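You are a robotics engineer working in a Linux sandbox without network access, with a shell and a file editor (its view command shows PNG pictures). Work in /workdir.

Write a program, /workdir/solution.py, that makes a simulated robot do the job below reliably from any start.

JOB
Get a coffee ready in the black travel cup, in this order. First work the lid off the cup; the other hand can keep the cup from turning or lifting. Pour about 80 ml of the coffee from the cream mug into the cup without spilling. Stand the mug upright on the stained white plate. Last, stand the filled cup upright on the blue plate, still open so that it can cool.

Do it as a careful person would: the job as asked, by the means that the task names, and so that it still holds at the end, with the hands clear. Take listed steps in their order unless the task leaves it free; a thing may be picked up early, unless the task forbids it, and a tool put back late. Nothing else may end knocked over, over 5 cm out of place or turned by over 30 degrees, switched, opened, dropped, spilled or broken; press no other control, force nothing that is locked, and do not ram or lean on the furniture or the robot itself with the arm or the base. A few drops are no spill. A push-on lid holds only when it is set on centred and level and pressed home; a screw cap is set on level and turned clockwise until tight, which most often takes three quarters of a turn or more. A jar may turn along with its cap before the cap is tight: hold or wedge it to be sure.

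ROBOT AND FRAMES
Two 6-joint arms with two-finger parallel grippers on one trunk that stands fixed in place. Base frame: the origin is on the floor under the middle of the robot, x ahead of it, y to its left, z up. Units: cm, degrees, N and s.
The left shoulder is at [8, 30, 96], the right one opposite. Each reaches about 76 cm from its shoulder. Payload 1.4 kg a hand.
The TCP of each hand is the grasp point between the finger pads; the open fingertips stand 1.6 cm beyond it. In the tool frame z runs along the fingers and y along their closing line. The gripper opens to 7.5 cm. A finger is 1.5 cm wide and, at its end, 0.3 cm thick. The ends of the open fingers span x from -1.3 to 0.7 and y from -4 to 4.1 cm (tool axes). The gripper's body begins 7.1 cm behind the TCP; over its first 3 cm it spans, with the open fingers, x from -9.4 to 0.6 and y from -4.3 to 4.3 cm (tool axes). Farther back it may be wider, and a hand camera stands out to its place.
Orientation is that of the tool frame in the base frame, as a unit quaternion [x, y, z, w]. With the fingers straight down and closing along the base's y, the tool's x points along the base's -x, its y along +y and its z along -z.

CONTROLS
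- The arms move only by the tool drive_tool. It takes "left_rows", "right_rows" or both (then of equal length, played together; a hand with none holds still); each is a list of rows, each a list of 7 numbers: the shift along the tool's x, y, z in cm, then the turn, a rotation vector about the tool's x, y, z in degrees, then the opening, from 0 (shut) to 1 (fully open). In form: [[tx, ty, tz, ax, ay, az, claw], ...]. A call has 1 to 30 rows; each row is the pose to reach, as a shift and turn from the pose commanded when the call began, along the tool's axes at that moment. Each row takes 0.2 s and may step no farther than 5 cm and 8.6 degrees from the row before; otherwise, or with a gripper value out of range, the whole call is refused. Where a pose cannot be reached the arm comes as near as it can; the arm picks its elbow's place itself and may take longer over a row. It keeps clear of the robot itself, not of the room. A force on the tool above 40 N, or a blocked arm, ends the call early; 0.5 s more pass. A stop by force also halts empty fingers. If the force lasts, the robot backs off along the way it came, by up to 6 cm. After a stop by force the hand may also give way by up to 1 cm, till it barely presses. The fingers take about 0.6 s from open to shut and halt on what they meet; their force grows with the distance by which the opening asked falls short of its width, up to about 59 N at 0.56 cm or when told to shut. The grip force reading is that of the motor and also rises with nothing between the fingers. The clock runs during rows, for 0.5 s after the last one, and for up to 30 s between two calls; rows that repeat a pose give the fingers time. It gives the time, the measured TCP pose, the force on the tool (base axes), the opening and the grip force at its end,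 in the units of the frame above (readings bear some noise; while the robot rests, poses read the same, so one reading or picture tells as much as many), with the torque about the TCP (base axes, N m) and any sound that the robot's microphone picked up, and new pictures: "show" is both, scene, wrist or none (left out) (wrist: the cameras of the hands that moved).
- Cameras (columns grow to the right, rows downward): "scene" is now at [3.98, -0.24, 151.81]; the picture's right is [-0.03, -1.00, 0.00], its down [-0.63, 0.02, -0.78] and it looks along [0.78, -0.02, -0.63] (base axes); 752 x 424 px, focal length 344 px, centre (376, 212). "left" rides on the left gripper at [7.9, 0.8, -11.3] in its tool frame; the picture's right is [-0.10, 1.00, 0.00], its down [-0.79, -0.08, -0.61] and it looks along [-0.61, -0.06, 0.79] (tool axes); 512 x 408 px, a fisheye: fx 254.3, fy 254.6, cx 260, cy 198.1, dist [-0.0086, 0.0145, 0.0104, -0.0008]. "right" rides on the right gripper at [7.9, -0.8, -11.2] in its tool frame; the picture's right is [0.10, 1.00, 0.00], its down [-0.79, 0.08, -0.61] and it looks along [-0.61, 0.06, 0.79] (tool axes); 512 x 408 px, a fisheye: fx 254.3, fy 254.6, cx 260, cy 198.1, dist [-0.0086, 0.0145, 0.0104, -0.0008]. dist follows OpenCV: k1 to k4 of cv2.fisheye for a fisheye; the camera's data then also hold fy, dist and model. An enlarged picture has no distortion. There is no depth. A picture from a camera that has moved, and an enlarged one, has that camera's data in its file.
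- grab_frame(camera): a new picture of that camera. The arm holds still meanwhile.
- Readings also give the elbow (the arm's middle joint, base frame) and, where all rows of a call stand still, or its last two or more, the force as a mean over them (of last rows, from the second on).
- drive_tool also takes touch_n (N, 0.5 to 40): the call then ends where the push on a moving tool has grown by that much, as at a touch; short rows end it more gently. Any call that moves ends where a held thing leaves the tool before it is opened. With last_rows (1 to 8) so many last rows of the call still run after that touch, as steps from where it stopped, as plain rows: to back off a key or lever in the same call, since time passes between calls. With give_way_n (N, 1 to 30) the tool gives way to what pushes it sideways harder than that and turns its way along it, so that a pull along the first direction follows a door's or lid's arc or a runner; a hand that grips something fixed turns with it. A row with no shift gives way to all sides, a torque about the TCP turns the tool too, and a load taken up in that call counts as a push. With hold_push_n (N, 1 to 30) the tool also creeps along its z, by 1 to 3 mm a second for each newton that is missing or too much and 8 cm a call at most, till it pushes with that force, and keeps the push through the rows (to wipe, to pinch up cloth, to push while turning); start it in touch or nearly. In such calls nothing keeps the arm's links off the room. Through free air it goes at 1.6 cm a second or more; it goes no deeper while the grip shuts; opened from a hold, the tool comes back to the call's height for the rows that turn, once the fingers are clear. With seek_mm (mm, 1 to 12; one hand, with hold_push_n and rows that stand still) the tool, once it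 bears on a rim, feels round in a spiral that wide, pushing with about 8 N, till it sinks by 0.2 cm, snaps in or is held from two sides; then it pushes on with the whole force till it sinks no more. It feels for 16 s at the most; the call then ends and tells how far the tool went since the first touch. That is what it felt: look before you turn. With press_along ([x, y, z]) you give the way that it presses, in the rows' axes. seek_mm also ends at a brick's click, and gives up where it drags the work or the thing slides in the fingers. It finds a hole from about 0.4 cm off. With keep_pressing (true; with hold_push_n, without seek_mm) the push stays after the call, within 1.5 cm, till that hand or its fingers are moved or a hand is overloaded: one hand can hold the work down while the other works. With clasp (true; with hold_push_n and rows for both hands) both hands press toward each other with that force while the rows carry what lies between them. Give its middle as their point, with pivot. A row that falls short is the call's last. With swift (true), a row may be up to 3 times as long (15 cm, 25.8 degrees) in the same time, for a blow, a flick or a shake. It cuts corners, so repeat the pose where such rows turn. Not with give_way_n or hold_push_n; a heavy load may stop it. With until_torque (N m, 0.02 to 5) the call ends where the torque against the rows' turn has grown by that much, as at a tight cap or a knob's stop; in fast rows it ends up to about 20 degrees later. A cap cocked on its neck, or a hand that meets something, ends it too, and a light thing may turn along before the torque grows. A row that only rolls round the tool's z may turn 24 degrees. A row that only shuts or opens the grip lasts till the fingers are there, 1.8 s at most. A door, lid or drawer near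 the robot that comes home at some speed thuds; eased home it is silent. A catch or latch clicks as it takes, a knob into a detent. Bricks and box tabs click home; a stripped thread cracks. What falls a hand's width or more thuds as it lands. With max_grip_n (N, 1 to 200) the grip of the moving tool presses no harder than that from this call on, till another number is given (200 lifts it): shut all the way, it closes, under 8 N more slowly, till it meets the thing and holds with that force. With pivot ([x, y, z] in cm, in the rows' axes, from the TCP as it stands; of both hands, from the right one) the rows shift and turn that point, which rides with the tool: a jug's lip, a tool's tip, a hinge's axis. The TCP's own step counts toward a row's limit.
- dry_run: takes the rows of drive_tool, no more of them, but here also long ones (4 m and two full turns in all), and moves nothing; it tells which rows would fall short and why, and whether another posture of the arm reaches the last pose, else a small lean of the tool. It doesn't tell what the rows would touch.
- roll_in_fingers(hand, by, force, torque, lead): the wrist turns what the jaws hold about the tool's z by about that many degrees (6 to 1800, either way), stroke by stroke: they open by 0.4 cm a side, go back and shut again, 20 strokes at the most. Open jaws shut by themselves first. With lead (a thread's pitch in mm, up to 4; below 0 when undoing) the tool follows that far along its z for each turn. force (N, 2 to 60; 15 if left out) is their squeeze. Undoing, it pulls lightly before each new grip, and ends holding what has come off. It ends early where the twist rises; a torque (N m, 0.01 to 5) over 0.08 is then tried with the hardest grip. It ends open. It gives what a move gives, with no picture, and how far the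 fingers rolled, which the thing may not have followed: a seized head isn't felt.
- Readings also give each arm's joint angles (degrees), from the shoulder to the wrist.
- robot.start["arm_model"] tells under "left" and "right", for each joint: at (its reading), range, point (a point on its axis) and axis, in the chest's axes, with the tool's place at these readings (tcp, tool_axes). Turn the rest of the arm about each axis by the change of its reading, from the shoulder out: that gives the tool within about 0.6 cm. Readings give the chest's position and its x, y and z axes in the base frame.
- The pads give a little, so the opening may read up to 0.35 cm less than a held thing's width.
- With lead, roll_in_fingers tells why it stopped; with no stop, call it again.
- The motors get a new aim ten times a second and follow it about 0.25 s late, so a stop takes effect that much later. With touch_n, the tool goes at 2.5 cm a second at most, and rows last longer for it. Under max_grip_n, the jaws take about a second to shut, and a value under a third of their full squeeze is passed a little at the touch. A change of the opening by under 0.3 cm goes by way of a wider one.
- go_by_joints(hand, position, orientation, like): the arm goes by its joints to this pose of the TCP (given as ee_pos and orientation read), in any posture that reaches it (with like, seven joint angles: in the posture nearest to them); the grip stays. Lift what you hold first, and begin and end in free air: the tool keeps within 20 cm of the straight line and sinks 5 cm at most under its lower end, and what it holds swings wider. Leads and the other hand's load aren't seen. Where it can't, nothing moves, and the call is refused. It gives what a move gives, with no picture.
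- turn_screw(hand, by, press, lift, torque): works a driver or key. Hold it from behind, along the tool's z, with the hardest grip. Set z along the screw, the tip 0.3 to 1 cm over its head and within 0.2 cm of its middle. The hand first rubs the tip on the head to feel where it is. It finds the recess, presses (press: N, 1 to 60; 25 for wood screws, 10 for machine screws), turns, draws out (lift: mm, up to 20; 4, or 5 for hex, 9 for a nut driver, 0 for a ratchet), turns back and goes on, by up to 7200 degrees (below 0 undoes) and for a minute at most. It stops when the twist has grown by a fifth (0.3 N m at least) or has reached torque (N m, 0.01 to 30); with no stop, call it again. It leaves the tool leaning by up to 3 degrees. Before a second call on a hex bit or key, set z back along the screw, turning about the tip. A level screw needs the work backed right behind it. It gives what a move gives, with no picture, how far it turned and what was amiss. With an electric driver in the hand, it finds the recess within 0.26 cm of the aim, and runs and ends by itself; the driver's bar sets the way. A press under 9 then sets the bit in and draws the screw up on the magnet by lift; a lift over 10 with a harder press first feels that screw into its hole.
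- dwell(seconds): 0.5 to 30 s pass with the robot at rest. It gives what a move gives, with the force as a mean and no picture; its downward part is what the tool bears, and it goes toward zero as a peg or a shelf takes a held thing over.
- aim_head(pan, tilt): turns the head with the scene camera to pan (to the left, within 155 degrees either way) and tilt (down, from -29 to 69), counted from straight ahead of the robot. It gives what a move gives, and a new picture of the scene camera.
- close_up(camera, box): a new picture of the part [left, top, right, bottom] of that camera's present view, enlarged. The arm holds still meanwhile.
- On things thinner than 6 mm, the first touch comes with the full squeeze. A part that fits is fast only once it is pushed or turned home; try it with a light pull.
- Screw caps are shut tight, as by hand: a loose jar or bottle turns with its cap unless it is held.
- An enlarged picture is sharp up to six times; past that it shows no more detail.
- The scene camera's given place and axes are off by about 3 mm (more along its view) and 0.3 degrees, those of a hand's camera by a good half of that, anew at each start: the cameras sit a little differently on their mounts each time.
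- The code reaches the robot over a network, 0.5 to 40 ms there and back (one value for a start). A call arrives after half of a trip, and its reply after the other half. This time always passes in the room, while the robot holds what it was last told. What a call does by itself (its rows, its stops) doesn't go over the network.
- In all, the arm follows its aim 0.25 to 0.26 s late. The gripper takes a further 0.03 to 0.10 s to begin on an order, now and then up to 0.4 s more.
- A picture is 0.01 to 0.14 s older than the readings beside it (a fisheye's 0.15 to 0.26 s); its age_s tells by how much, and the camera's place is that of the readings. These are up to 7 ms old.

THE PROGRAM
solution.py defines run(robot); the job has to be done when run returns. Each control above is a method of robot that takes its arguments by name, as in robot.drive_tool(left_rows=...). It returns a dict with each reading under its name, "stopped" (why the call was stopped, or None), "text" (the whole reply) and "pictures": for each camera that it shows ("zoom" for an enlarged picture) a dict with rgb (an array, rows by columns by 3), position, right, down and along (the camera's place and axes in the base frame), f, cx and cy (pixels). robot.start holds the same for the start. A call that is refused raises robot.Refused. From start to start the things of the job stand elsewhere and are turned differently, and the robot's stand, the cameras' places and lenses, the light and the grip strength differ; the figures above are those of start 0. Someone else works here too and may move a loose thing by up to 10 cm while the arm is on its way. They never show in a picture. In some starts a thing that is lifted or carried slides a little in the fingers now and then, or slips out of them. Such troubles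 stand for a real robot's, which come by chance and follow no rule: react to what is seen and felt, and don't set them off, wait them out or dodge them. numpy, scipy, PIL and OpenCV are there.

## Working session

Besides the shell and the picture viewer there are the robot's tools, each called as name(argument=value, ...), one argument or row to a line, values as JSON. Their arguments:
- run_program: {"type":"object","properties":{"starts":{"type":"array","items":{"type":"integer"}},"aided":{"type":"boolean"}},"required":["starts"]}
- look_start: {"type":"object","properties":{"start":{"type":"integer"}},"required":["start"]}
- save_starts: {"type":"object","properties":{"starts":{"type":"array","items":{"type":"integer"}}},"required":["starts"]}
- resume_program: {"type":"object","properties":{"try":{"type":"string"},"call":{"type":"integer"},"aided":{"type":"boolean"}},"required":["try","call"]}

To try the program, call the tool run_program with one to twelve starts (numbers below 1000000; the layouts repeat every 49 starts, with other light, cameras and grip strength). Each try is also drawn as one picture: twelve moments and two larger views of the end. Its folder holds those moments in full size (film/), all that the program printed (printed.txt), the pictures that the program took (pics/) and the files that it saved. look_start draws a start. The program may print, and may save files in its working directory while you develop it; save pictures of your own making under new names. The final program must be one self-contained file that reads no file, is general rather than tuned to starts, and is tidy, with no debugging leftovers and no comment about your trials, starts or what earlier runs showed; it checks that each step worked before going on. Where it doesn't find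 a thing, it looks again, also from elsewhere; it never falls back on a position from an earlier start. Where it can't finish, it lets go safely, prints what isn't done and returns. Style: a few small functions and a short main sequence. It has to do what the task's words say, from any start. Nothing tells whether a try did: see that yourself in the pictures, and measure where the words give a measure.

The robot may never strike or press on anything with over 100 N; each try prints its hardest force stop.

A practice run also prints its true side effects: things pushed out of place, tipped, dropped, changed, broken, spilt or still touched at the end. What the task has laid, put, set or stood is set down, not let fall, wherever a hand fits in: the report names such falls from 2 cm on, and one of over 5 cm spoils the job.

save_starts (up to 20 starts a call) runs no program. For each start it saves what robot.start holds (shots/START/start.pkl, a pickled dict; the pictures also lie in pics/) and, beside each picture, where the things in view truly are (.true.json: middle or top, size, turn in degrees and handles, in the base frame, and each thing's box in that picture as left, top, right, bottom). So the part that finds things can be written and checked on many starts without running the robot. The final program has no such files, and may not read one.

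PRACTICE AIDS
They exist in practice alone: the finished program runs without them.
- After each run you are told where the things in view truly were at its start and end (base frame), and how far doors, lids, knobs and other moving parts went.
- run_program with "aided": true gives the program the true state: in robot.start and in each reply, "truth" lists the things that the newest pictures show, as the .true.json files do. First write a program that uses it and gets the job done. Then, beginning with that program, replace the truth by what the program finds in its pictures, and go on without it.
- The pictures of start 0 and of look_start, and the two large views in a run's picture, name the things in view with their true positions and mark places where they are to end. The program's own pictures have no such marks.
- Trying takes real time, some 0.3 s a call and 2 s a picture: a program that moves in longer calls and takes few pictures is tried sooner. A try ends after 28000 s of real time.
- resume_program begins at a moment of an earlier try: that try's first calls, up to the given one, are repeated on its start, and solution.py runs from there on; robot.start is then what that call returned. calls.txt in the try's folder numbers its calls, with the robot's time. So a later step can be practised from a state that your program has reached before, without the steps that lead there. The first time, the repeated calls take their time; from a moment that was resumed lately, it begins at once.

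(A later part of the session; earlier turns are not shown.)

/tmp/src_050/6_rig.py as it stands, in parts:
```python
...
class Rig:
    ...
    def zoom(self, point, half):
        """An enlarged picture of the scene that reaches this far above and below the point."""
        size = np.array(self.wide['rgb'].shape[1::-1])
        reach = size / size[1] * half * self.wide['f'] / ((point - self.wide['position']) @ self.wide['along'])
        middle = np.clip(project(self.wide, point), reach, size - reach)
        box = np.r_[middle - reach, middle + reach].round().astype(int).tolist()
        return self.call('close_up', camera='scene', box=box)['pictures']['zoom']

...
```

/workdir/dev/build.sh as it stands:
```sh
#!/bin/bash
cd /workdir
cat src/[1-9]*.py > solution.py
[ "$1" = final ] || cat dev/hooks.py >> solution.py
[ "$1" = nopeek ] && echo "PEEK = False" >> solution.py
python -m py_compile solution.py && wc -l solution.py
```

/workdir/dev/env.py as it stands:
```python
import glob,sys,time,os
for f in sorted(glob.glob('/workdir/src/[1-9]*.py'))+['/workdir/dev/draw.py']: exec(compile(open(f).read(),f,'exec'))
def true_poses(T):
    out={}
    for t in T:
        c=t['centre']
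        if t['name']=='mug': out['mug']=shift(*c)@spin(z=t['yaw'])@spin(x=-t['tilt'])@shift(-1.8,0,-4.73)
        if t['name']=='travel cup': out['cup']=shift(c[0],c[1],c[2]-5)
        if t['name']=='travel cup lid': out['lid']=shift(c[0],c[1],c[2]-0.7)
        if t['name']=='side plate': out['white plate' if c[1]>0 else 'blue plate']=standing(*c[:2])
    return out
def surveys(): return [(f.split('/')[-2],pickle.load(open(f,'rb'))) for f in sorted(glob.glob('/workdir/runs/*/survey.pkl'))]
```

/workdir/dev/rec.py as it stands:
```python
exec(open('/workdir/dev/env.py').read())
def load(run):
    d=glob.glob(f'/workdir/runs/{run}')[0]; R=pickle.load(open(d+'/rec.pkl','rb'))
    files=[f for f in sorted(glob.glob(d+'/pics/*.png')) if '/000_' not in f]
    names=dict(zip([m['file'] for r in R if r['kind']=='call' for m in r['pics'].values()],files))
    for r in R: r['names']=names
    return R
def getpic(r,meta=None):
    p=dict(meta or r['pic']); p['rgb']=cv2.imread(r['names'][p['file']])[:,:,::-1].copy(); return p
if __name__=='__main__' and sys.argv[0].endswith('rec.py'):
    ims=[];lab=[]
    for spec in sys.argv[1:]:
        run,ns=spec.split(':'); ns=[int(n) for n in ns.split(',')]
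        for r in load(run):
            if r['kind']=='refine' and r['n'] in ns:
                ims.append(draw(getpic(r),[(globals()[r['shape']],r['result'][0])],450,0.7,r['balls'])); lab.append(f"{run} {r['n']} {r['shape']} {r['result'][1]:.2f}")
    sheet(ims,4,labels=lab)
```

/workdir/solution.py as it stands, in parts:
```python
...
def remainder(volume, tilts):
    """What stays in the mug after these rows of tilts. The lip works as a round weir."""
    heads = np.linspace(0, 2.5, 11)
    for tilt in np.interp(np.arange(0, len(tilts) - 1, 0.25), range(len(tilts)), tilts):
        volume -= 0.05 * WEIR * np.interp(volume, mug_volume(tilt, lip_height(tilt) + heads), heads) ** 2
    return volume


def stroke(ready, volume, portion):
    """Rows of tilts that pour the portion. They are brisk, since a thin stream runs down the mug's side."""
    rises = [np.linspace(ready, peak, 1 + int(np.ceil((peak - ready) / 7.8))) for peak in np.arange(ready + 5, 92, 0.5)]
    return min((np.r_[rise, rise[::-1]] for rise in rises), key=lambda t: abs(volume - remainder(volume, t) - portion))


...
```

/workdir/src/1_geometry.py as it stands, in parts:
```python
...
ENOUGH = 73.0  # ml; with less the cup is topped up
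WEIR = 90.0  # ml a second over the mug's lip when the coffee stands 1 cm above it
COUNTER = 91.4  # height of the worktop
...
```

```bash
cd /workdir && dev/build.sh final && cat > /tmp/t.py <<'E'
import sys; sys.path.insert(0,'/workdir')
import solution as s, numpy as np
for w in (90,85,80):
    s.WEIR=w
    for ready in (52,53):
        for v in (118,120,121.6,124):
            t=s.stroke(ready,v,80)
            s.WEIR=90; r=120-s.remainder(120,t); s.WEIR=w
            print(w,ready,v,len(t),t.max(),round(r,1))
E
python /tmp/t.py; cat dev/q6.py; python dev/q6.py 047 050 | tail -30
```

```text
1336 solution.py
90 52 118 10 83.0 80.0
90 52 120 10 83.0 80.0
90 52 121.6 10 82.5 78.1
90 52 124 10 82.0 76.1
90 53 118 10 83.5 82.3
90 53 120 10 83.0 80.4
90 53 121.6 10 82.5 78.4
90 53 124 10 82.0 76.5
85 52 118 12 83.5 84.5
85 52 120 10 83.0 80.0
85 52 121.6 10 83.0 80.0
85 52 124 10 82.5 78.1
85 53 118 10 83.5 82.3
85 53 120 10 83.0 80.4
85 53 121.6 10 83.0 80.4
85 53 124 10 82.5 78.4
80 52 118 12 83.5 84.5
80 52 120 12 83.5 84.5
80 52 121.6 10 83.0 80.0
80 52 124 10 83.0 80.0
80 53 118 10 84.0 84.3
80 53 120 10 83.5 82.3
80 53 121.6 10 83.0 80.4
80 53 124 10 82.5 78.4
import glob,re,sys,numpy as np
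A=[]
for d in sorted(sum([glob.glob(f'/workdir/runs/{k}_*') for k in sys.argv[1:]],[])):
    parts=open(d+'/log.txt').read().split('] stroke')
    g=[[float(x) for x in re.findall(r'gauge ml ([\d.]+)',p)] for p in parts]
    if len(g)<2: continue
    A.append([np.median(g[0][1:]),g[1][0],g[1][1],np.mean(g[1][:2])])
    print(d.split('start')[1]+':',round(A[-1][0]),*[[round(v) for v in x] for x in g[1:]],end='; ')
print('\n',np.mean(A,0).round(1),np.std(A,0).round(1),np.corrcoef(np.array(A).T)[0].round(2))
118: 124 [38, 39]; 119: 120 [45, 44]; 120: 125 [48, 49]; 121: 119 [39, 40]; 122: 123 [44, 45]; 123: 124 [46, 46]; 124: 121 [50, 47]; 125: 122 [42, 41]; 126: 123 [40, 41]; 127: 119 [38, 39]; 128: 122 [46, 42]; 129: 122 [45, 46]; 130: 119 [37, 38]; 131: 120 [41, 41]; 133: 124 [46, 47]; 134: 125 [42, 44]; 135: 122 [41, 40]; 136: 123 [45, 46]; 147: 120 [46, 46]; 154: 121 [41, 42]; 157: 123 [44, 43]; 161: 120 [46, 41]; 162: 122 [40, 38]; 
 [121.8  43.   42.9  42.9] [1.8 3.4 3.1 3.2] [1.   0.29 0.44 0.37]
```

```bash
cd /workdir && cat > /tmp/t.py <<'E'
import sys; sys.path.insert(0,'/workdir')
import solution as s, numpy as np
for w in (90,87,86,85):
    out=[]
    for v in range(117,127):
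        s.WEIR=w
        t=s.stroke(52,v,80)
        s.WEIR=90; r=120-s.remainder(120,t)
        out.append(f'{v}:{len(t)}/{r:.0f}')
    print(w,*out)
E
python /tmp/t.py; ls runs | tail -15; cat runs/050_start132/printed.txt | head -20
```

```text
90 117:12/84 118:10/80 119:10/80 120:10/80 121:10/80 122:10/78 123:10/78 124:10/76 125:10/76 126:10/74
87 117:12/84 118:12/84 119:10/80 120:10/80 121:10/80 122:10/78 123:10/78 124:10/76 125:10/76 126:10/76
86 117:12/84 118:12/84 119:10/80 120:10/80 121:10/80 122:10/80 123:10/78 124:10/78 125:10/76 126:10/76
85 117:12/84 118:12/84 119:12/84 120:10/80 121:10/80 122:10/80 123:10/78 124:10/78 125:10/76 126:10/76
048_start124
049_start118
050_start130
050_start131
050_start132
050_start133
050_start134
050_start135
050_start136
050_start147
050_start154
050_start157
050_start161
050_start162
051_start132
Setback: stopped in row 24 (left hand): the held thing left the tool; the commanded pose is now the measured one.
Setback: the mug is out of reach.
Setback: the mug is out of reach.
Setback: the mug is out of reach.
Setback: the mug is out of reach.
Setback: the mug is out of reach.
About 0 ml poured. Not done: pour the coffee. Not done: stand the mug on the white plate. Not done: stand the cup on the blue plate.
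```

```bash
cd /workdir && sed -i 's/^WEIR = 90.0/WEIR = 86.0/' src/1_geometry.py && grep -n '^WEIR' src/1_geometry.py && dev/build.sh nopeek && cp -r src /tmp/src_052
```

```text
18:WEIR = 86.0  # ml a second over the mug's lip when the coffee stands 1 cm above it
1431 solution.py
```

run_program(
  starts=[148,149,150,151,152,153,155,156,158,159,160,163],
)

```text
start 148: the program ran to its end; ended at 395 s after 254 calls; force stops 0; side effects: none; picture: runs/052_start148/film.png
truly, at the start (base frame, cm): travel cup middle [62.2, -15.1, 96.4], turned 100.0 degrees; mug middle [52.9, 8.5, 96.1], turned 81.0 degrees; side plate middle [49.7, 32.8, 92.4], turned 5.0 degrees; side plate middle [46.8, -42.7, 92.4], turned -45.0 degrees; utensil drawer middle [57.6, 21.5, 75.9], slid to 0.0 (shut 0.0, open 38.0); coffee drawer middle [57.6, -43.5, 75.9], slid to 0.0 (shut 0.0, open 38.0); travel cup lid middle [62.2, -15.1, 101.0], turned 100.0 degrees; coffee pod middle [66.5, 30.5, 93.6], turned -90.0 degrees; pod jar middle [69.0, 49.0, 97.5], turned -28.0 degrees; coffee pod middle [74.0, 30.5, 93.6], turned -50.0 degrees; food can middle [73.0, 39.0, 96.8], turned -90.0 degrees
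truly, at the end (base frame, cm): travel cup middle [46.9, -40.5, 97.0], turned 137.0 degrees; mug middle [49.6, 34.6, 96.8], turned 151.0 degrees; side plate middle [49.7, 32.8, 92.4], turned 5.0 degrees; side plate middle [46.8, -42.7, 92.4], turned -45.0 degrees
truly, parts that move: utensil drawer slides from 0 (shut) to 380 (open) mm: 0 at the start, 0 to 0 on the way, 0 at the end; coffee drawer slides from 0 (shut) to 380 (open) mm: 0 at the start, 0 to 0 on the way, 0 at the end
About 74 ml poured.

start 149: the program ran to its end; ended at 448 s after 283 calls; force stops 0; side effects: none; picture: runs/052_start149/film.png
truly, at the start (base frame, cm): travel cup middle [60.2, -2.3, 96.4], turned 10.0 degrees; mug middle [38.6, 21.2, 96.1], turned 36.0 degrees; side plate middle [42.3, 45.9, 92.4], turned -171.0 degrees; side plate middle [42.3, -28.2, 92.4], turned -117.0 degrees; utensil drawer middle [52.6, 36.5, 75.9], slid to 0.0 (shut 0.0, open 38.0); coffee pod middle [61.5, 45.5, 93.6], turned -90.0 degrees; dish brush middle [63.5, -48.5, 93.4], turned -90.0 degrees; coffee pod middle [69.0, 45.5, 93.6], turned -50.0 degrees; travel cup lid middle [60.2, -2.3, 101.0], turned 10.0 degrees; coffee drawer middle [52.6, -28.5, 75.9], slid to 0.0 (shut 0.0, open 38.0); can lid middle [68.0, 54.0, 102.4], turned -90.0 degrees; cereal bowl middle [74.0, 34.0, 94.8], turned -90.0 degrees
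truly, at the end (base frame, cm): travel cup middle [43.0, -28.6, 97.0], turned 8.0 degrees; mug middle [41.8, 46.8, 96.8], turned 150.0 degrees; side plate middle [42.3, 45.9, 92.4], turned -171.0 degrees; side plate middle [42.3, -28.2, 92.4], turned -117.0 degrees; coffee pod middle [61.5, 45.5, 93.6], turned -90.0 degrees; dish brush middle [63.5, -48.5, 93.4], turned -90.0 degrees; pod jar lid middle [64.0, 64.0, 102.8], turned -28.0 degrees; utensil drawer middle [52.6, 36.5, 75.9], slid to 0.0 (shut 0.0, open 38.0); can lid middle [68.0, 54.0, 102.4], turned -90.0 degrees; pod jar middle [64.0, 64.0, 97.5], turned -28.0 degrees; travel cup lid middle [39.6, 8.8, 92.1], turned 129.0 degrees
truly, parts that move: utensil drawer slides from 0 (shut) to 380 (open) mm: 0 at the start, 0 to 0 on the way, 0 at the end; coffee drawer slides from 0 (shut) to 380 (open) mm: 0 at the start, 0 to 0 on the way, 0 at the end
Setback: the mug hangs too loosely in the fingers.
About 85 ml poured.

start 150: the program ran to its end; ended at 383 s after 243 calls; force stops 0; side effects: none; picture: runs/052_start150/film.png
truly, at the start (base frame, cm): travel cup middle [63.9, -13.4, 96.4], turned 16.0 degrees; mug middle [48.9, 7.3, 96.1], turned -129.0 degrees; side plate middle [48.9, 34.5, 92.4], turned 90.0 degrees; side plate middle [44.7, -35.8, 92.4], turned 94.0 degrees; coffee pod middle [66.5, 30.5, 93.6], turned -90.0 degrees; utensil drawer middle [57.6, 21.5, 75.9], slid to 0.0 (shut 0.0, open 38.0); pod jar lid middle [69.0, 49.0, 102.8], turned -28.0 degrees; can lid middle [73.0, 39.0, 102.4], turned -90.0 degrees; pod jar middle [69.0, 49.0, 97.5], turned -28.0 degrees; coffee drawer middle [57.6, -43.5, 75.9], slid to 0.0 (shut 0.0, open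 38.0); food can middle [73.0, 39.0, 96.8], turned -90.0 degrees; coffee pod middle [74.0, 30.5, 93.6], turned -50.0 degrees
truly, at the end (base frame, cm): travel cup middle [45.5, -35.9, 97.0], turned 18.0 degrees; mug middle [47.8, 34.0, 96.8], turned -168.0 degrees; side plate middle [48.9, 34.5, 92.4], turned 90.0 degrees; side plate middle [44.7, -35.8, 92.4], turned 94.0 degrees
truly, parts that move: utensil drawer slides from 0 (shut) to 380 (open) mm: 0 at the start, 0 to 0 on the way, 0 at the end; coffee drawer slides from 0 (shut) to 380 (open) mm: 0 at the start, 0 to 0 on the way, 0 at the end
About 81 ml poured.

start 151: the program ran to its end; ended at 384 s after 247 calls; force stops 0; side effects: none; picture: runs/052_start151/film.png
truly, at the start (base frame, cm): travel cup middle [55.9, -7.7, 96.4], turned 83.0 degrees; mug middle [51.0, 8.3, 96.1], turned -5.0 degrees; side plate middle [49.4, 34.5, 92.4], turned -97.0 degrees; side plate middle [53.2, -31.7, 92.4], turned 2.0 degrees; coffee drawer middle [57.6, -33.5, 75.9], slid to 0.0 (shut 0.0, open 38.0); utensil drawer middle [57.6, 31.5, 75.9], slid to 0.0 (shut 0.0, open 38.0); travel cup lid middle [55.9, -7.7, 101.0], turned 83.0 degrees; coffee pod middle [66.5, 40.5, 93.6], turned -90.0 degrees
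truly, at the end (base frame, cm): travel cup middle [54.1, -31.5, 97.0], turned 90.0 degrees; mug middle [48.3, 36.1, 96.8], turned 130.0 degrees; side plate middle [49.4, 34.5, 92.4], turned -97.0 degrees; side plate middle [53.2, -31.7, 92.4], turned 2.0 degrees; travel cup lid middle [44.6, 54.0, 92.1], turned 120.0 degrees
truly, parts that move: coffee drawer slides from 0 (shut) to 380 (open) mm: 0 at the start, 0 to 0 on the way, 0 at the end; utensil drawer slides from 0 (shut) to 380 (open) mm: 0 at the start, 0 to 0 on the way, 0 at the end
About 82 ml poured.

start 152: the program ran to its end; ended at 327 s after 212 calls; force stops 0; side effects: none; picture: runs/052_start152/film.png
truly, at the start (base frame, cm): travel cup middle [45.2, -1.3, 96.4], turned -41.0 degrees; mug middle [55.9, 12.0, 96.1], turned -148.0 degrees; side plate middle [49.2, 30.7, 92.4], turned -83.0 degrees; side plate middle [47.0, -39.5, 92.4], turned 126.0 degrees; utensil drawer middle [57.6, 26.5, 75.9], slid to 0.0 (shut 0.0, open 38.0); travel cup lid middle [45.2, -1.3, 101.0], turned -41.0 degrees; coffee drawer middle [57.6, -38.5, 75.9], slid to 0.0 (shut 0.0, open 38.0); coffee pod middle [66.5, 35.5, 93.6], turned -90.0 degrees; coffee pod middle [74.0, 35.5, 93.6], turned -50.0 degrees
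truly, at the end (base frame, cm): travel cup middle [48.6, -39.6, 97.0], turned -42.0 degrees; mug middle [47.9, 30.7, 96.8], turned 172.0 degrees; side plate middle [49.2, 30.7, 92.4], turned -83.0 degrees; side plate middle [47.0, -39.5, 92.4], turned 126.0 degrees; travel cup lid middle [56.3, 47.6, 92.1], turned 3.0 degrees
truly, parts that move: utensil drawer slides from 0 (shut) to 380 (open) mm: 0 at the start, 0 to 0 on the way, 0 at the end; coffee drawer slides from 0 (shut) to 380 (open) mm: 0 at the start, 0 to 0 on the way, 0 at the end
About 83 ml poured.

start 153: the program ran to its end; ended at 434 s after 279 calls; force stops 0; side effects: none; picture: runs/052_start153/film.png
truly, at the start (base frame, cm): travel cup middle [62.7, 6.2, 96.4], turned -27.0 degrees; mug middle [45.7, 12.2, 96.1], turned -136.0 degrees; side plate middle [49.1, 38.4, 92.4], turned -176.0 degrees; side plate middle [51.7, -21.9, 92.4], turned -85.0 degrees; coffee drawer middle [57.6, -33.5, 75.9], slid to 0.0 (shut 0.0, open 38.0); utensil drawer middle [57.6, 31.5, 75.9], slid to 0.0 (shut 0.0, open 38.0); travel cup lid middle [62.7, 6.2, 101.0], turned -27.0 degrees; coffee pod middle [66.5, 40.5, 93.6], turned -90.0 degrees
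truly, at the end (base frame, cm): travel cup middle [52.5, -21.7, 97.0], turned -37.0 degrees; mug middle [48.2, 37.7, 96.8], turned 180.0 degrees; side plate middle [49.1, 38.4, 92.4], turned -176.0 degrees; side plate middle [51.7, -21.9, 92.4], turned -85.0 degrees; travel cup lid middle [44.6, 53.7, 92.1], turned 1.0 degrees; coffee pod middle [66.5, 40.5, 93.6], turned -90.0 degrees
truly, parts that move: coffee drawer slides from 0 (shut) to 380 (open) mm: 0 at the start, 0 to 0 on the way, 0 at the end; utensil drawer slides from 0 (shut) to 380 (open) mm: 0 at the start, 0 to 0 on the way, 0 at the end
About 86 ml poured.

start 155: the program ran to its end; ended at 330 s after 214 calls; force stops 0; side effects: none; picture: runs/052_start155/film.png
truly, at the start (base frame, cm): travel cup middle [61.1, 3.0, 96.4], turned 14.0 degrees; mug middle [44.1, 9.8, 96.1], turned 165.0 degrees; side plate middle [49.7, 32.5, 92.4], turned 101.0 degrees; side plate middle [51.0, -31.3, 92.4], turned -111.0 degrees; utensil drawer middle [57.6, 31.5, 75.9], slid to 0.0 (shut 0.0, open 38.0); coffee drawer middle [57.6, -33.5, 75.9], slid to 0.0 (shut 0.0, open 38.0); coffee pod middle [66.5, 40.5, 93.6], turned -90.0 degrees; travel cup lid middle [61.1, 3.0, 101.0], turned 14.0 degrees; coffee pod middle [74.0, 40.5, 93.6], turned -50.0 degrees
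truly, at the end (base frame, cm): travel cup middle [51.7, -31.2, 97.0], turned -30.0 degrees; mug middle [48.5, 32.5, 96.8], turned 171.0 degrees; side plate middle [49.7, 32.5, 92.4], turned 101.0 degrees; side plate middle [51.0, -31.3, 92.4], turned -111.0 degrees; travel cup lid middle [42.8, 47.9, 92.1], turned 5.0 degrees
truly, parts that move: utensil drawer slides from 0 (shut) to 380 (open) mm: 0 at the start, 0 to 0 on the way, 0 at the end; coffee drawer slides from 0 (shut) to 380 (open) mm: 0 at the start, 0 to 0 on the way, 0 at the end
About 79 ml poured.

start 156: the program ran to its end; ended at 390 s after 257 calls; force stops 0; side effects: none; picture: runs/052_start156/film.png
truly, at the start (base frame, cm): travel cup middle [59.5, 0.8, 96.4], turned -35.0 degrees; mug middle [42.0, 10.6, 96.1], turned 72.0 degrees; side plate middle [48.9, 34.2, 92.4], turned 105.0 degrees; side plate middle [44.7, -27.1, 92.4], turned -6.0 degrees; utensil drawer middle [57.6, 31.5, 75.9], slid to 0.0 (shut 0.0, open 38.0); coffee pod middle [66.5, 40.5, 93.6], turned -90.0 degrees; travel cup lid middle [59.5, 0.8, 101.0], turned -35.0 degrees
truly, at the end (base frame, cm): travel cup middle [45.7, -26.1, 97.0], turned -34.0 degrees; mug middle [48.2, 35.7, 96.8], turned 158.0 degrees; side plate middle [48.9, 34.2, 92.4], turned 105.0 degrees; side plate middle [44.7, -27.1, 92.4], turned -6.0 degrees
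truly, parts that move: utensil drawer slides from 0 (shut) to 380 (open) mm: 0 at the start, 0 to 0 on the way, 0 at the end; coffee drawer slides from 0 (shut) to 380 (open) mm: 0 at the start, 0 to 0 on the way, 0 at the end
About 84 ml poured.

start 158: the program ran to its end; ended at 436 s after 257 calls; force stops 0; side effects: none; picture: runs/052_start158/film.png
truly, at the start (base frame, cm): travel cup middle [60.6, 8.4, 96.4], turned 162.0 degrees; mug middle [42.1, 10.2, 96.1], turned -70.0 degrees; side plate middle [46.5, 31.8, 92.4], turned 165.0 degrees; side plate middle [57.0, -24.8, 92.4], turned 132.0 degrees; coffee drawer middle [57.6, -33.5, 75.9], slid to 0.0 (shut 0.0, open 38.0); coffee pod middle [66.5, 40.5, 93.6], turned -90.0 degrees
truly, at the end (base frame, cm): travel cup middle [57.3, -24.9, 97.0], turned 153.0 degrees; mug middle [45.5, 32.2, 96.8], turned 166.0 degrees; side plate middle [46.5, 31.8, 92.4], turned 165.0 degrees; side plate middle [57.0, -24.8, 92.4], turned 132.0 degrees; travel cup lid middle [42.2, -16.6, 92.1], turned -172.0 degrees
truly, parts that move: coffee drawer slides from 0 (shut) to 380 (open) mm: 0 at the start, 0 to 0 on the way, 0 at the end; utensil drawer slides from 0 (shut) to 380 (open) mm: 0 at the start, 0 to 0 on the way, 0 at the end
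Setback: the cup is no longer where it was.
About 81 ml poured.

start 159: the program ran to its end; ended at 399 s after 258 calls; force stops 0; side effects: none; picture: runs/052_start159/film.png
truly, at the start (base frame, cm): travel cup middle [51.0, 2.2, 96.4], turned 46.0 degrees; mug middle [67.5, 14.0, 96.1], turned 65.0 degrees; side plate middle [58.0, 39.1, 92.4], turned -9.0 degrees; side plate middle [62.3, -19.9, 92.4], turned -84.0 degrees; coffee drawer middle [67.6, -33.5, 75.9], slid to 0.0 (shut 0.0, open 38.0); utensil drawer middle [67.6, 31.5, 75.9], slid to 0.0 (shut 0.0, open 38.0); travel cup lid middle [51.0, 2.2, 101.0], turned 46.0 degrees; coffee pod middle [76.5, 40.5, 93.6], turned -90.0 degrees
truly, at the end (base frame, cm): travel cup middle [62.6, -19.0, 97.0], turned 49.0 degrees; mug middle [57.1, 40.3, 96.8], turned 137.0 degrees; side plate middle [58.0, 39.1, 92.4], turned -9.0 degrees; side plate middle [62.2, -19.8, 92.4], turned -85.0 degrees; travel cup lid middle [51.9, 56.1, 92.1], turned 113.0 degrees
truly, parts that move: coffee drawer slides from 0 (shut) to 380 (open) mm: 0 at the start, 0 to 0 on the way, 0 at the end; utensil drawer slides from 0 (shut) to 380 (open) mm: 0 at the start, 0 to 0 on the way, 0 at the end
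Setback: the fingers have missed the mug.
About 84 ml poured.

start 160: the program ran to its end; ended at 393 s after 252 calls; force stops 0; side effects: none; picture: runs/052_start160/film.png
truly, at the start (base frame, cm): travel cup middle [48.5, -1.2, 96.4], turned -40.0 degrees; mug middle [49.4, 12.4, 96.1], turned -138.0 degrees; side plate middle [48.5, 41.7, 92.4], turned -87.0 degrees; side plate middle [54.9, -19.2, 92.4], turned -77.0 degrees; utensil drawer middle [57.6, 31.5, 75.9], slid to 0.0 (shut 0.0, open 38.0); coffee drawer middle [57.6, -33.5, 75.9], slid to 0.0 (shut 0.0, open 38.0); travel cup lid middle [48.5, -1.2, 101.0], turned -40.0 degrees; coffee pod middle [66.5, 40.5, 93.6], turned -90.0 degrees; coffee pod middle [74.0, 40.5, 93.6], turned -50.0 degrees
truly, at the end (base frame, cm): travel cup middle [54.7, -18.4, 97.0], turned -32.0 degrees; mug middle [47.1, 41.6, 96.8], turned 152.0 degrees; side plate middle [48.5, 41.7, 92.4], turned -87.0 degrees; side plate middle [54.9, -19.2, 92.4], turned -77.0 degrees
truly, parts that move: utensil drawer slides from 0 (shut) to 380 (open) mm: 0 at the start, 0 to 0 on the way, 0 at the end; coffee drawer slides from 0 (shut) to 380 (open) mm: 0 at the start, 0 to 0 on the way, 0 at the end
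About 83 ml poured.

start 163: the program ran to its end; ended at 338 s after 216 calls; force stops 0; side effects: none; picture: runs/052_start163/film.png
truly, at the start (base frame, cm): travel cup middle [52.7, -15.4, 96.4], turned 31.0 degrees; mug middle [46.7, 3.4, 96.1], turned 174.0 degrees; side plate middle [46.2, 30.9, 92.4], turned 162.0 degrees; side plate middle [57.2, -34.4, 92.4], turned 11.0 degrees; travel cup lid middle [52.7, -15.4, 101.0], turned 31.0 degrees; coffee drawer middle [57.6, -43.5, 75.9], slid to 0.0 (shut 0.0, open 38.0)
truly, at the end (base frame, cm): travel cup middle [58.3, -34.8, 97.0], turned 31.0 degrees; mug middle [45.3, 30.1, 96.8], turned 175.0 degrees; side plate middle [46.2, 30.9, 92.4], turned 162.0 degrees; side plate middle [57.2, -34.4, 92.4], turned 11.0 degrees; travel cup lid middle [42.6, -24.0, 92.1], turned 33.0 degrees; pod jar lid middle [69.0, 49.0, 102.8], turned -28.0 degrees
truly, parts that move: coffee drawer slides from 0 (shut) to 380 (open) mm: 0 at the start, 0 to 0 on the way, 0 at the end; utensil drawer slides from 0 (shut) to 380 (open) mm: 0 at the start, 0 to 0 on the way, 0 at the end
About 82 ml poured.
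```

```bash
cd /workdir; cat dev/lg.sh; cat dev/hooks.py | head -100; cut -c1-170 runs/052_start158/log.txt | head -50
```

```text
#!/bin/bash
# lg.sh RUN [pattern] 
grep -v "match .*plate\|SURVEY\|stops so far: .'\]" /workdir/runs/$1/log.txt | grep "${2:-.}" | sed -e 's/  */ /g' -e 's/\[ /[/g' -e 's/ \]/]/g'| cut -c1-${3:-170}


# ================================================================ logging for practice only
import pickle, time, traceback
np.set_printoptions(precision=2, suppress=True, linewidth=200)
_LOG, _REC, _N = open('log.txt', 'w'), [], [0]
_RIG = []
def _log(*a):
    print(f'[{_N[0]}]', *a, file=_LOG, flush=True)
def _truth():
    out = {}
    for t in _RIG[0].now.get('truth') or []:
        c = t['centre']
        if t['name'] == 'mug': out['mug'] = (np.array(c) - apply(spin(z=t['yaw']), [1.8, 0, 4.73]), t['yaw'], t['tilt'], t['foot_top_z'][0])
        if t['name'] == 'travel cup': out['cup'] = (np.array(c) - [0, 0, 5], 0, t['tilt'], t['foot_top_z'][0])
        if t['name'] == 'travel cup lid': out['lid'] = (np.array(c) - [0, 0, 0.7], 0, t['tilt'], t['foot_top_z'][0])
        if t['name'] == 'side plate': out['white plate' if c[1] > 0 else 'blue plate'] = (np.array(c) - [0, 0, 1], 0, t['tilt'], t['foot_top_z'][0])
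    return out
def _tr(name):
    t = _truth().get(name)
    return '' if t is None else f'true {t[0].round(1)} yaw {t[1]} tilt {t[2]} foot {t[3] - COUNTER:.1f}'
def _hd(P): return f"h{yaw_of(P @ spin(y=-90)):.0f}/d{tilt_of(P) - 90:.0f}"
def _xy(P): return 'None' if P is None else f"({P[0, 3]:.1f},{P[1, 3]:.1f},{P[2, 3] - COUNTER:.1f};{yaw_of(P):.0f})"
def _wrap(owner, name, after=None, before=None):
    d = globals()
    if owner is None and name not in d or owner is not None and not hasattr(owner, name): return
    f = d[name] if owner is None else getattr(owner, name)
    def g(*a, **k):
        if before: before(*a, **k)
        try:
            r = f(*a, **k)
        except Setback as s:
            if not hasattr(s, 'told'): s.told = 1; _log('SETBACK in', name, s, 'shares', _SH[-2:])
            raise
        if after: after(r, *a, **k)
        return r
    d.__setitem__(name, g) if owner is None else setattr(owner, name, g)
_SH = []
def _call(r, rig, control, **k):
    _RIG[:] = [rig]; _N[0] += 1
    for cam, p in (r.get('pictures') or {}).items(): p['file'] = f'{_N[0]:03d}_{cam}'
    note = [l for l in r['text'].split('\n') if not l.startswith(('t:', 'left_', 'right_', 'chest', 'head', 'taken', 'stops so')) and 'joints allow' not in l and 'pics/' not in l]
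    if control == 'drive_tool' and note: _log('note', note)
    _REC.append(dict(kind='call', n=_N[0], control=control, t=rig.now['t'], real=time.time() - _T0[0], clock=time.time(), truth=r.get('truth'), now={k: v for k, v in rig.now.items() if k.startswith(('left_', 'right_'))},
                     arms={a.name: dict(goal=a.goal, aim=a.aim, pose=a.pose, trim=a.trim.copy(), weight=a.weight, grasp=a.grasp, load=a.load) for a in rig.arms.values()}, room=dict(rig.room.poses), edge=rig.room.edge,
                     pics={c: _meta(p) for c, p in (r.get('pictures') or {}).items()}))
def _meta(p): return {k: v for k, v in p.items() if k not in ('rgb', 'colours')}
def _refine(r, pic, shape, pose, balls, expected, spread):
    _SH.append(round(float(r[1]), 2))
    _REC.append(dict(kind='refine', n=_N[0], pic=_meta(pic), shape=next(k for k, v in globals().items() if v is shape), pose=pose, balls=balls, expected=expected, spread=spread, result=r))
def _match(r, rig, name, guess, *a):
    t = _truth().get(name); P = rig.room.poses.get(name)
    _log(' match', name, _xy(P) if r else 'NO ' + _xy(guess), _SH[-len(THINGS[name].shapes):], '' if t is None or not r else f"err {(P[:3, 3] - t[0]).round(1)} {wrap(yaw_of(P) - t[1]) * (name == 'mug'):.0f} tilt {t[2]}")
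def _sight(r, rig, pic, name, expected, *a):
    arm = rig.arms[LEFT if 'left' in pic['file'] else RIGHT]
    if r is None: return _log(' sight', arm.name, name, 'NONE', max(_SH[-6:]))
    c = [0, 0, 5]
    _log(' sight', arm.name, name, max(_SH[-6:]), 'd', apply(r, c) - apply(expected, c), 'turn', turn_of(r @ inv(expected)).round(1), 'cam', np.round(arm.camera_shifts[-1:], 2), _tr(name))
def _hang(r, rig, pic, arm):
    _REC.append(dict(kind='hang', n=_N[0], result=r))
    _log(' hang', *['NONE'] if r is None else (((inv(r) - inv(arm.load)) @ PAD)[:3, 3].round(1), turn_of(r @ inv(arm.load)).round(0)), arm.move.name, max(_SH[-20 if arm.move.name == 'mug' else -4:]), 'read', _xy(arm.pose @ inv(arm.grasp)))
def _peek(arm, tag):
    if arm.move and 'truth' in arm.rig.robot.start and PEEK:
        arm.rig.call('grab_frame', camera=arm.name)
    if arm.move: _log(tag, arm.name, arm.move.name, 'w', arm.width, 'goal', _xy(arm.goal @ inv(arm.grasp)), 'read', _xy(arm.pose @ inv(arm.grasp)), _tr(arm.move.name) if PEEK else '')
_T0 = [0]; _wrap(Rig, 'call', _call, lambda *a, **k: _T0.__setitem__(0, time.time())); _wrap(None, 'refine', _refine); _wrap(Rig, 'match', _match); _wrap(Rig, 'sight', _sight)
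_wrap(Rig, 'confirm', lambda r, rig, *n: _log(' confirm', n, _SH[len(_SH) - len(n):], [round(hidden(rig.wide, outline(rig.wide, rig.shapes[k], rig.room.poses[k])[0], rig.covers(k)).mean(), 2).item() for k in n]))
_wrap(Rig, 'hang', _hang); _wrap(None, 'side_view', lambda r, *a: _REC.append(dict(kind='side', n=_N[0], result=r)))
_wrap(Rig, 'survey', None, lambda rig: _log('SURVEY t', rig.now['t']))
_wrap(None, 'take', lambda r, rig, m: _log('taken w', rig.arms[m.hold.side].width, 'off', (inv(rig.arms[m.hold.side].goal) @ rig.arms[m.hold.side].pose)[:3, 3], 'trim', rig.arms[m.hold.side].trim.round(1), 'q3', joints(m.hold.side, rig.arms[m.hold.side].goal)[2].round()),
      lambda rig, m: _log('TAKE', m.name, next(k for k, v in globals().items() if isinstance(v, Hold) and v.ways is m.hold.ways), m.hold.side, _hd(m.way[2]), _xy(m.start), '>', _xy(m.end), 'q', joints(m.hold.side, m.way[2]).round()))
_wrap(None, "put", None, lambda rig, arm, end: _peek(arm, "carried"))
_wrap(None, 'release', None, lambda rig, arm: _peek(arm, 'release'))
_wrap(None, 'pull_apart', lambda r, rig: [_peek(a, 'parted') for a in rig.arms.values()])
_wrap(None, 'gauge', lambda r, pic, e: (_REC.append(dict(kind='gauge', n=_N[0], pic=_meta(pic), expected=e, result=r)), _log(' gauge ml', round(r[1], 1), 'tilt', round(tilt_of(e)), round(tilt_of(r[0]), 1), 'lip d', apply(r[0], MUG_LIP) - apply(e, MUG_LIP), 'turn', turn_of(inv(e) @ r[0]).round(1), 'true tilt', (_truth().get('mug') or [0] * 3)[2])))
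_wrap(None, 'stroke', lambda r, *a: _log('stroke', np.round(a, 1), 'peak', r.max()))
PEEK = True
_run = run
def run(robot):
    t0 = time.time()
    import signal, threading, os
    def late(*a): raise TimeoutError('watchdog')
    try:
        signal.signal(signal.SIGALRM, late); signal.alarm(3000)
    except ValueError:
        _log('no alarm')
    dog = threading.Timer(3100, lambda: os._exit(1)); dog.daemon = True; dog.start()
    try:
        _run(robot)
    except Exception:
        print(traceback.format_exc()[-120:]); _log(traceback.format_exc())
    dog.cancel(); signal.alarm(0)
    _log('END real', round(time.time() - t0), 'sim', _RIG[0].now['t'])
    pickle.dump(_REC, open('rec.pkl', 'wb'))
[5] SURVEY t 12.5
[7]  match blue plate (57.4,-25.0,0.0;0) [1.0] 
[8]  match white plate (46.7,31.4,0.0;0) [0.98] 
[9]  match cup (60.6,8.1,0.0;0) [0.95, 0.58] 
[10]  match mug (41.7,11.5,0.0;-72) [0.96] 
[10] TAKE mug BY_RIM 1 h38/d25 (41.7,11.5,0.0;-72) > (48.5,14.0,0.0;170) q [-46.  10. 101.  56.  64. -75.]
[13] SETBACK in confirm the cup is no longer where it was shares [0.96, 0.08]
[16] SURVEY t 49.1
[18]  match blue plate (57.4,-25.0,0.0;0) [0.99] 
[19]  match white plate (46.7,31.4,0.0;0) [0.98] 
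[20]  match cup (60.5,8.1,0.0;0) [0.95, 0.57] 
[21]  match mug (41.7,11.5,0.0;-72) [0.96] 
[21] TAKE mug BY_RIM 1 h38/d25 (41.7,11.5,0.0;-72) > (48.5,14.0,0.0;170) q [-46.  10. 101.  56.  64. -75.]
[23]  confirm ('cup', 'mug') [0.57, 0.96] [0.0, 0.92]
[26]  sight left mug 0.9 d [ 0.24 -0.82  0.6 ] turn [-4.  -3.7 -0. ] cam [] 
[30]  sight left mug 0.94 d [-0.03  0.3   0.  ] turn [-0.4  1.8 -0.2] cam [] 
[32] taken w 0.83 off [ 0.12 -0.02  0.12] trim [ 0.2  0.1 -0.4  0.  -0.2 -0.2] q3 103.0
[33]  confirm ('cup',) [0.83] [0.11]
[35]  confirm ('cup',) [0.83] [0.0]
[35] carried left mug w 0.79 goal (48.5,14.0,3.2;170) read (47.8,14.1,2.7;170) 
[37] release left mug w 0.78 goal (48.5,14.0,-0.8;170) read (48.3,13.8,-0.0;170) 
[41] SURVEY t 96.5
[46]  match blue plate (57.4,-25.0,0.0;0) [0.99] 
[47]  match white plate (46.7,31.4,0.0;0) [0.97] 
[48]  match cup (60.5,8.1,0.0;0) [0.94, 0.57] 
[49]  match mug (48.5,13.5,0.0;175) [0.83] 
[49] TAKE cup BY_TOP -1 h60/d20 (60.5,8.1,0.0;0) > (42.1,-1.5,0.0;0) q [ 29.  50.  56.   7.  29. -12.]
[52]  confirm ('cup', 'mug') [0.83, 0.85] [0.0, 0.0]
[55]  sight right cup 0.85 d [ 0.06  0.54 -0.23] turn [-0.5  2.5 -0. ] cam [] 
[59]  sight right cup 0.83 d [ 0.1  -0.24  0.09] turn [-0.5  0.3  0. ] cam [] 
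[62] taken w 7.05 off [-0.17  0.   -0.07] trim [-0.5  1.3 -1.3  1.  -0.1 -0.4] q3 48.0
[65]  hang [-0.2 -0.3  0.1] [-0. -1.  0.] cup 0.87 read (60.3,8.4,2.8;0)
[66]  confirm ('mug',) [0.83] [0.0]
[68]  confirm ('mug',) [0.83] [0.0]
[68] carried right cup w 7.02 goal (42.1,-1.5,2.3;0) read (41.8,-1.2,2.8;1) 
[70]  hang [-0.2 -0.4  0.1] [-0. -0.  0.] cup 0.84 read (41.8,-1.2,2.8;1)
[72] release right cup w 7.02 goal (42.1,-1.5,-0.8;0) read (41.9,-1.1,-0.0;1) 
[76] SURVEY t 153.6
[81]  match blue plate (57.4,-25.0,0.0;0) [0.99] 
[82]  match white plate (46.7,31.4,0.0;0) [0.98] 
[83]  match cup (41.8,-0.7,0.0;0) [0.8, 0.31] 
[84]  match mug (48.5,13.5,0.0;175) [0.82] 
[84] TAKE cup BY_WAIST -1 h102/d46 (41.8,-0.7,0.0;0) > None q [ 21.  32.  85.  54.  43. 102.]
[88]  confirm ('cup', 'mug') [0.81, 0.82] [0.0, 0.0]
[91]  sight right cup 0.72 d [-0.15  0.56 -0.15] turn [0.4 2.7 0. ] cam [-0.05] 
[94]  sight right cup 0.61 d [-0.06  0.07  0.01] turn [-0.6 -0.2  0. ] cam [-0.02] 
[96] taken w 5.69 off [-0.23 -0.06  0.14] trim [0. 0. 0. 0. 0. 0.] q3 83.0
[96] TAKE cup BY_LID 1 h-65/d30 (41.8,-0.7,0.0;0) > None q [-32.   7. 107.  10. -28.  18.]
[99]  confirm ('cup', 'mug') [0.61, 0.63] [0.11, 0.64]
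[102]  sight left cup 0.57 d [-0.63 -0.33  0.98] turn [-0.6  1.8 -0. ] cam [-0.05] 
```

```bash
cd /workdir && cat dev/pic.py | head -20; python dev/pic.py 300 052_start158:9,13,23
```

```text
exec(open('/workdir/dev/rec.py').read())
ims=[];lab=[]
for spec in sys.argv[2:]:
    run,ns=spec.split(':'); names=load(run)[0]['names']
    for n in ns.split(','):
        f=[v for k,v in names.items() if int(k[:3])==int(n)][0]; im=cv2.imread(f); h=int(sys.argv[1])
        im=cv2.resize(im,(im.shape[1]*h//im.shape[0],h),interpolation=cv2.INTER_AREA); w=h*5//4; x=(im.shape[1]-w)//2; im=im[:,x:x+w].copy()
        cv2.putText(im,f'{run} {n}',(3,12),0,0.45,(0,0,255),1); ims.append(im)
c=min(len(ims),1500//ims[0].shape[1]); ims+=[0*ims[0]]*(-len(ims)%c)
cv2.imwrite('/workdir/pics/m.png',np.vstack([np.hstack(ims[i:i+c]) for i in range(0,len(ims),c)]))Traceback (most recent call last):
  File "/workdir/dev/pic.py", line 6, in <module>
    f=[v for k,v in names.items() if int(k[:3])==int(n)][0]; im=cv2.imread(f); h=int(sys.argv[1])
      ~~~~~~~~~~~~~~~~~~~~~~~~~~~~~~~~~~~~~~~~~~~~~~~~~~^^^
IndexError: list index out of range
```

View /workdir/pics/m.png

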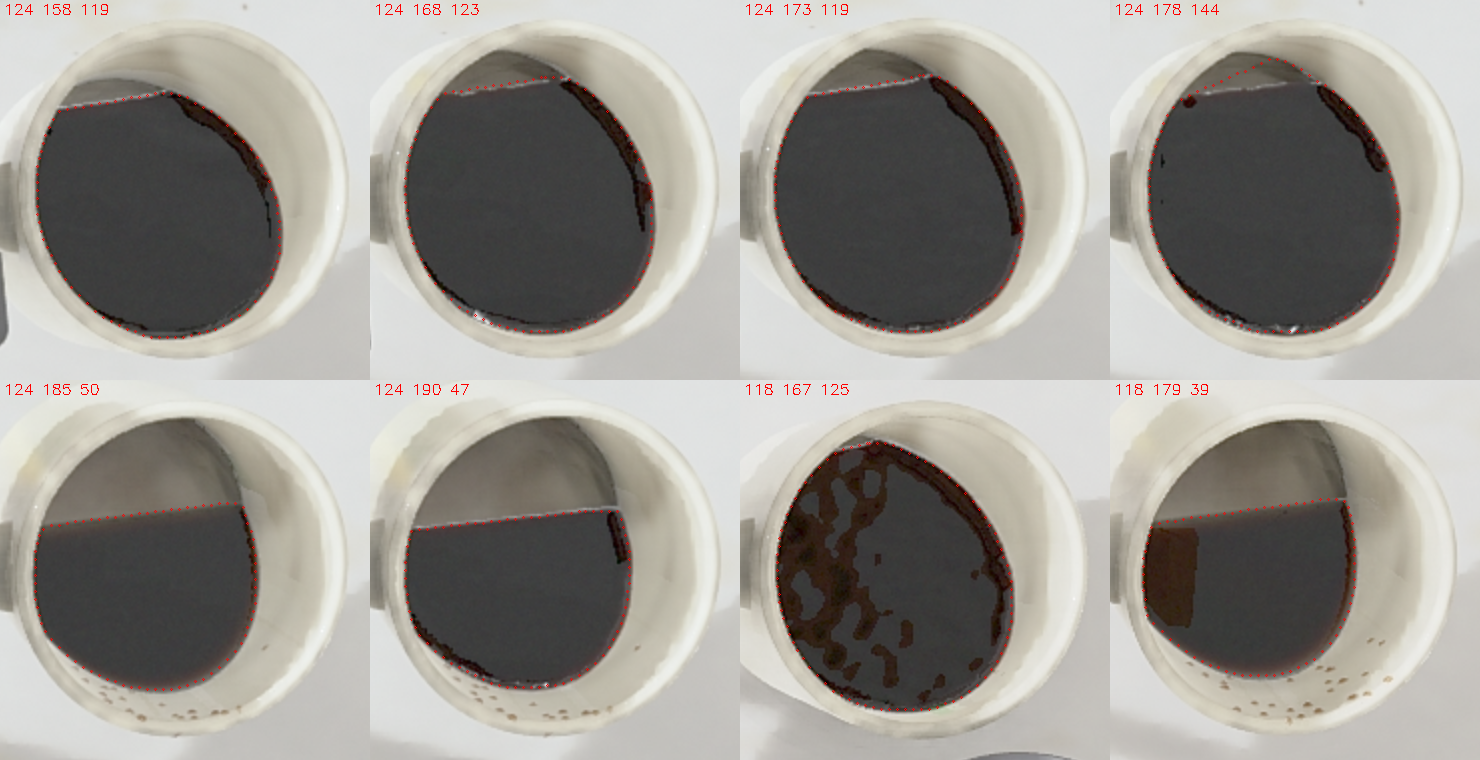

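```bash
cd /workdir && cat dev/rec.py | head -30; ls runs/052_start158/pics | head -20; ls runs/052_start158/pics | wc -l
```

```text
exec(open('/workdir/dev/env.py').read())
def load(run):
    d=glob.glob(f'/workdir/runs/{run}')[0]; R=pickle.load(open(d+'/rec.pkl','rb'))
    files=[f for f in sorted(glob.glob(d+'/pics/*.png')) if '/000_' not in f]
    names=dict(zip([m['file'] for r in R if r['kind']=='call' for m in r['pics'].values()],files))
    for r in R: r['names']=names
    return R
def getpic(r,meta=None):
    p=dict(meta or r['pic']); p['rgb']=cv2.imread(r['names'][p['file']])[:,:,::-1].copy(); return p
if __name__=='__main__' and sys.argv[0].endswith('rec.py'):
    ims=[];lab=[]
    for spec in sys.argv[1:]:
        run,ns=spec.split(':'); ns=[int(n) for n in ns.split(',')]
        for r in load(run):
            if r['kind']=='refine' and r['n'] in ns:
                ims.append(draw(getpic(r),[(globals()[r['shape']],r['result'][0])],450,0.7,r['balls'])); lab.append(f"{run} {r['n']} {r['shape']} {r['result'][1]:.2f}")
    sheet(ims,4,labels=lab)
000_left.json
000_left.png
000_right.json
000_right.png
000_scene.json
000_scene.png
008_scene.json
008_scene.png
009_zoom.json
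009_zoom.png
010_zoom.json
010_zoom.png
011_zoom.json
011_zoom.png
013_zoom.json
013_zoom.png
018_zoom.json
018_zoom.png
024_scene.json
024_scene.png
184
```

```bash
cd /workdir && python - <<'E'
import cv2,glob,numpy as np
fs=sorted(glob.glob('runs/052_start158/pics/*zoom.png'))
print([f[-12:] for f in fs[:12]])
ims=[cv2.resize(cv2.imread(fs[i]),(500,282),interpolation=cv2.INTER_AREA) for i in (2,4,9)]
cv2.imwrite('pics/m.png',np.hstack(ims))
E
```

```text
['009_zoom.png', '010_zoom.png', '011_zoom.png', '013_zoom.png', '018_zoom.png', '025_zoom.png', '026_zoom.png', '027_zoom.png', '028_zoom.png', '062_zoom.png', '063_zoom.png', '064_zoom.png']
```

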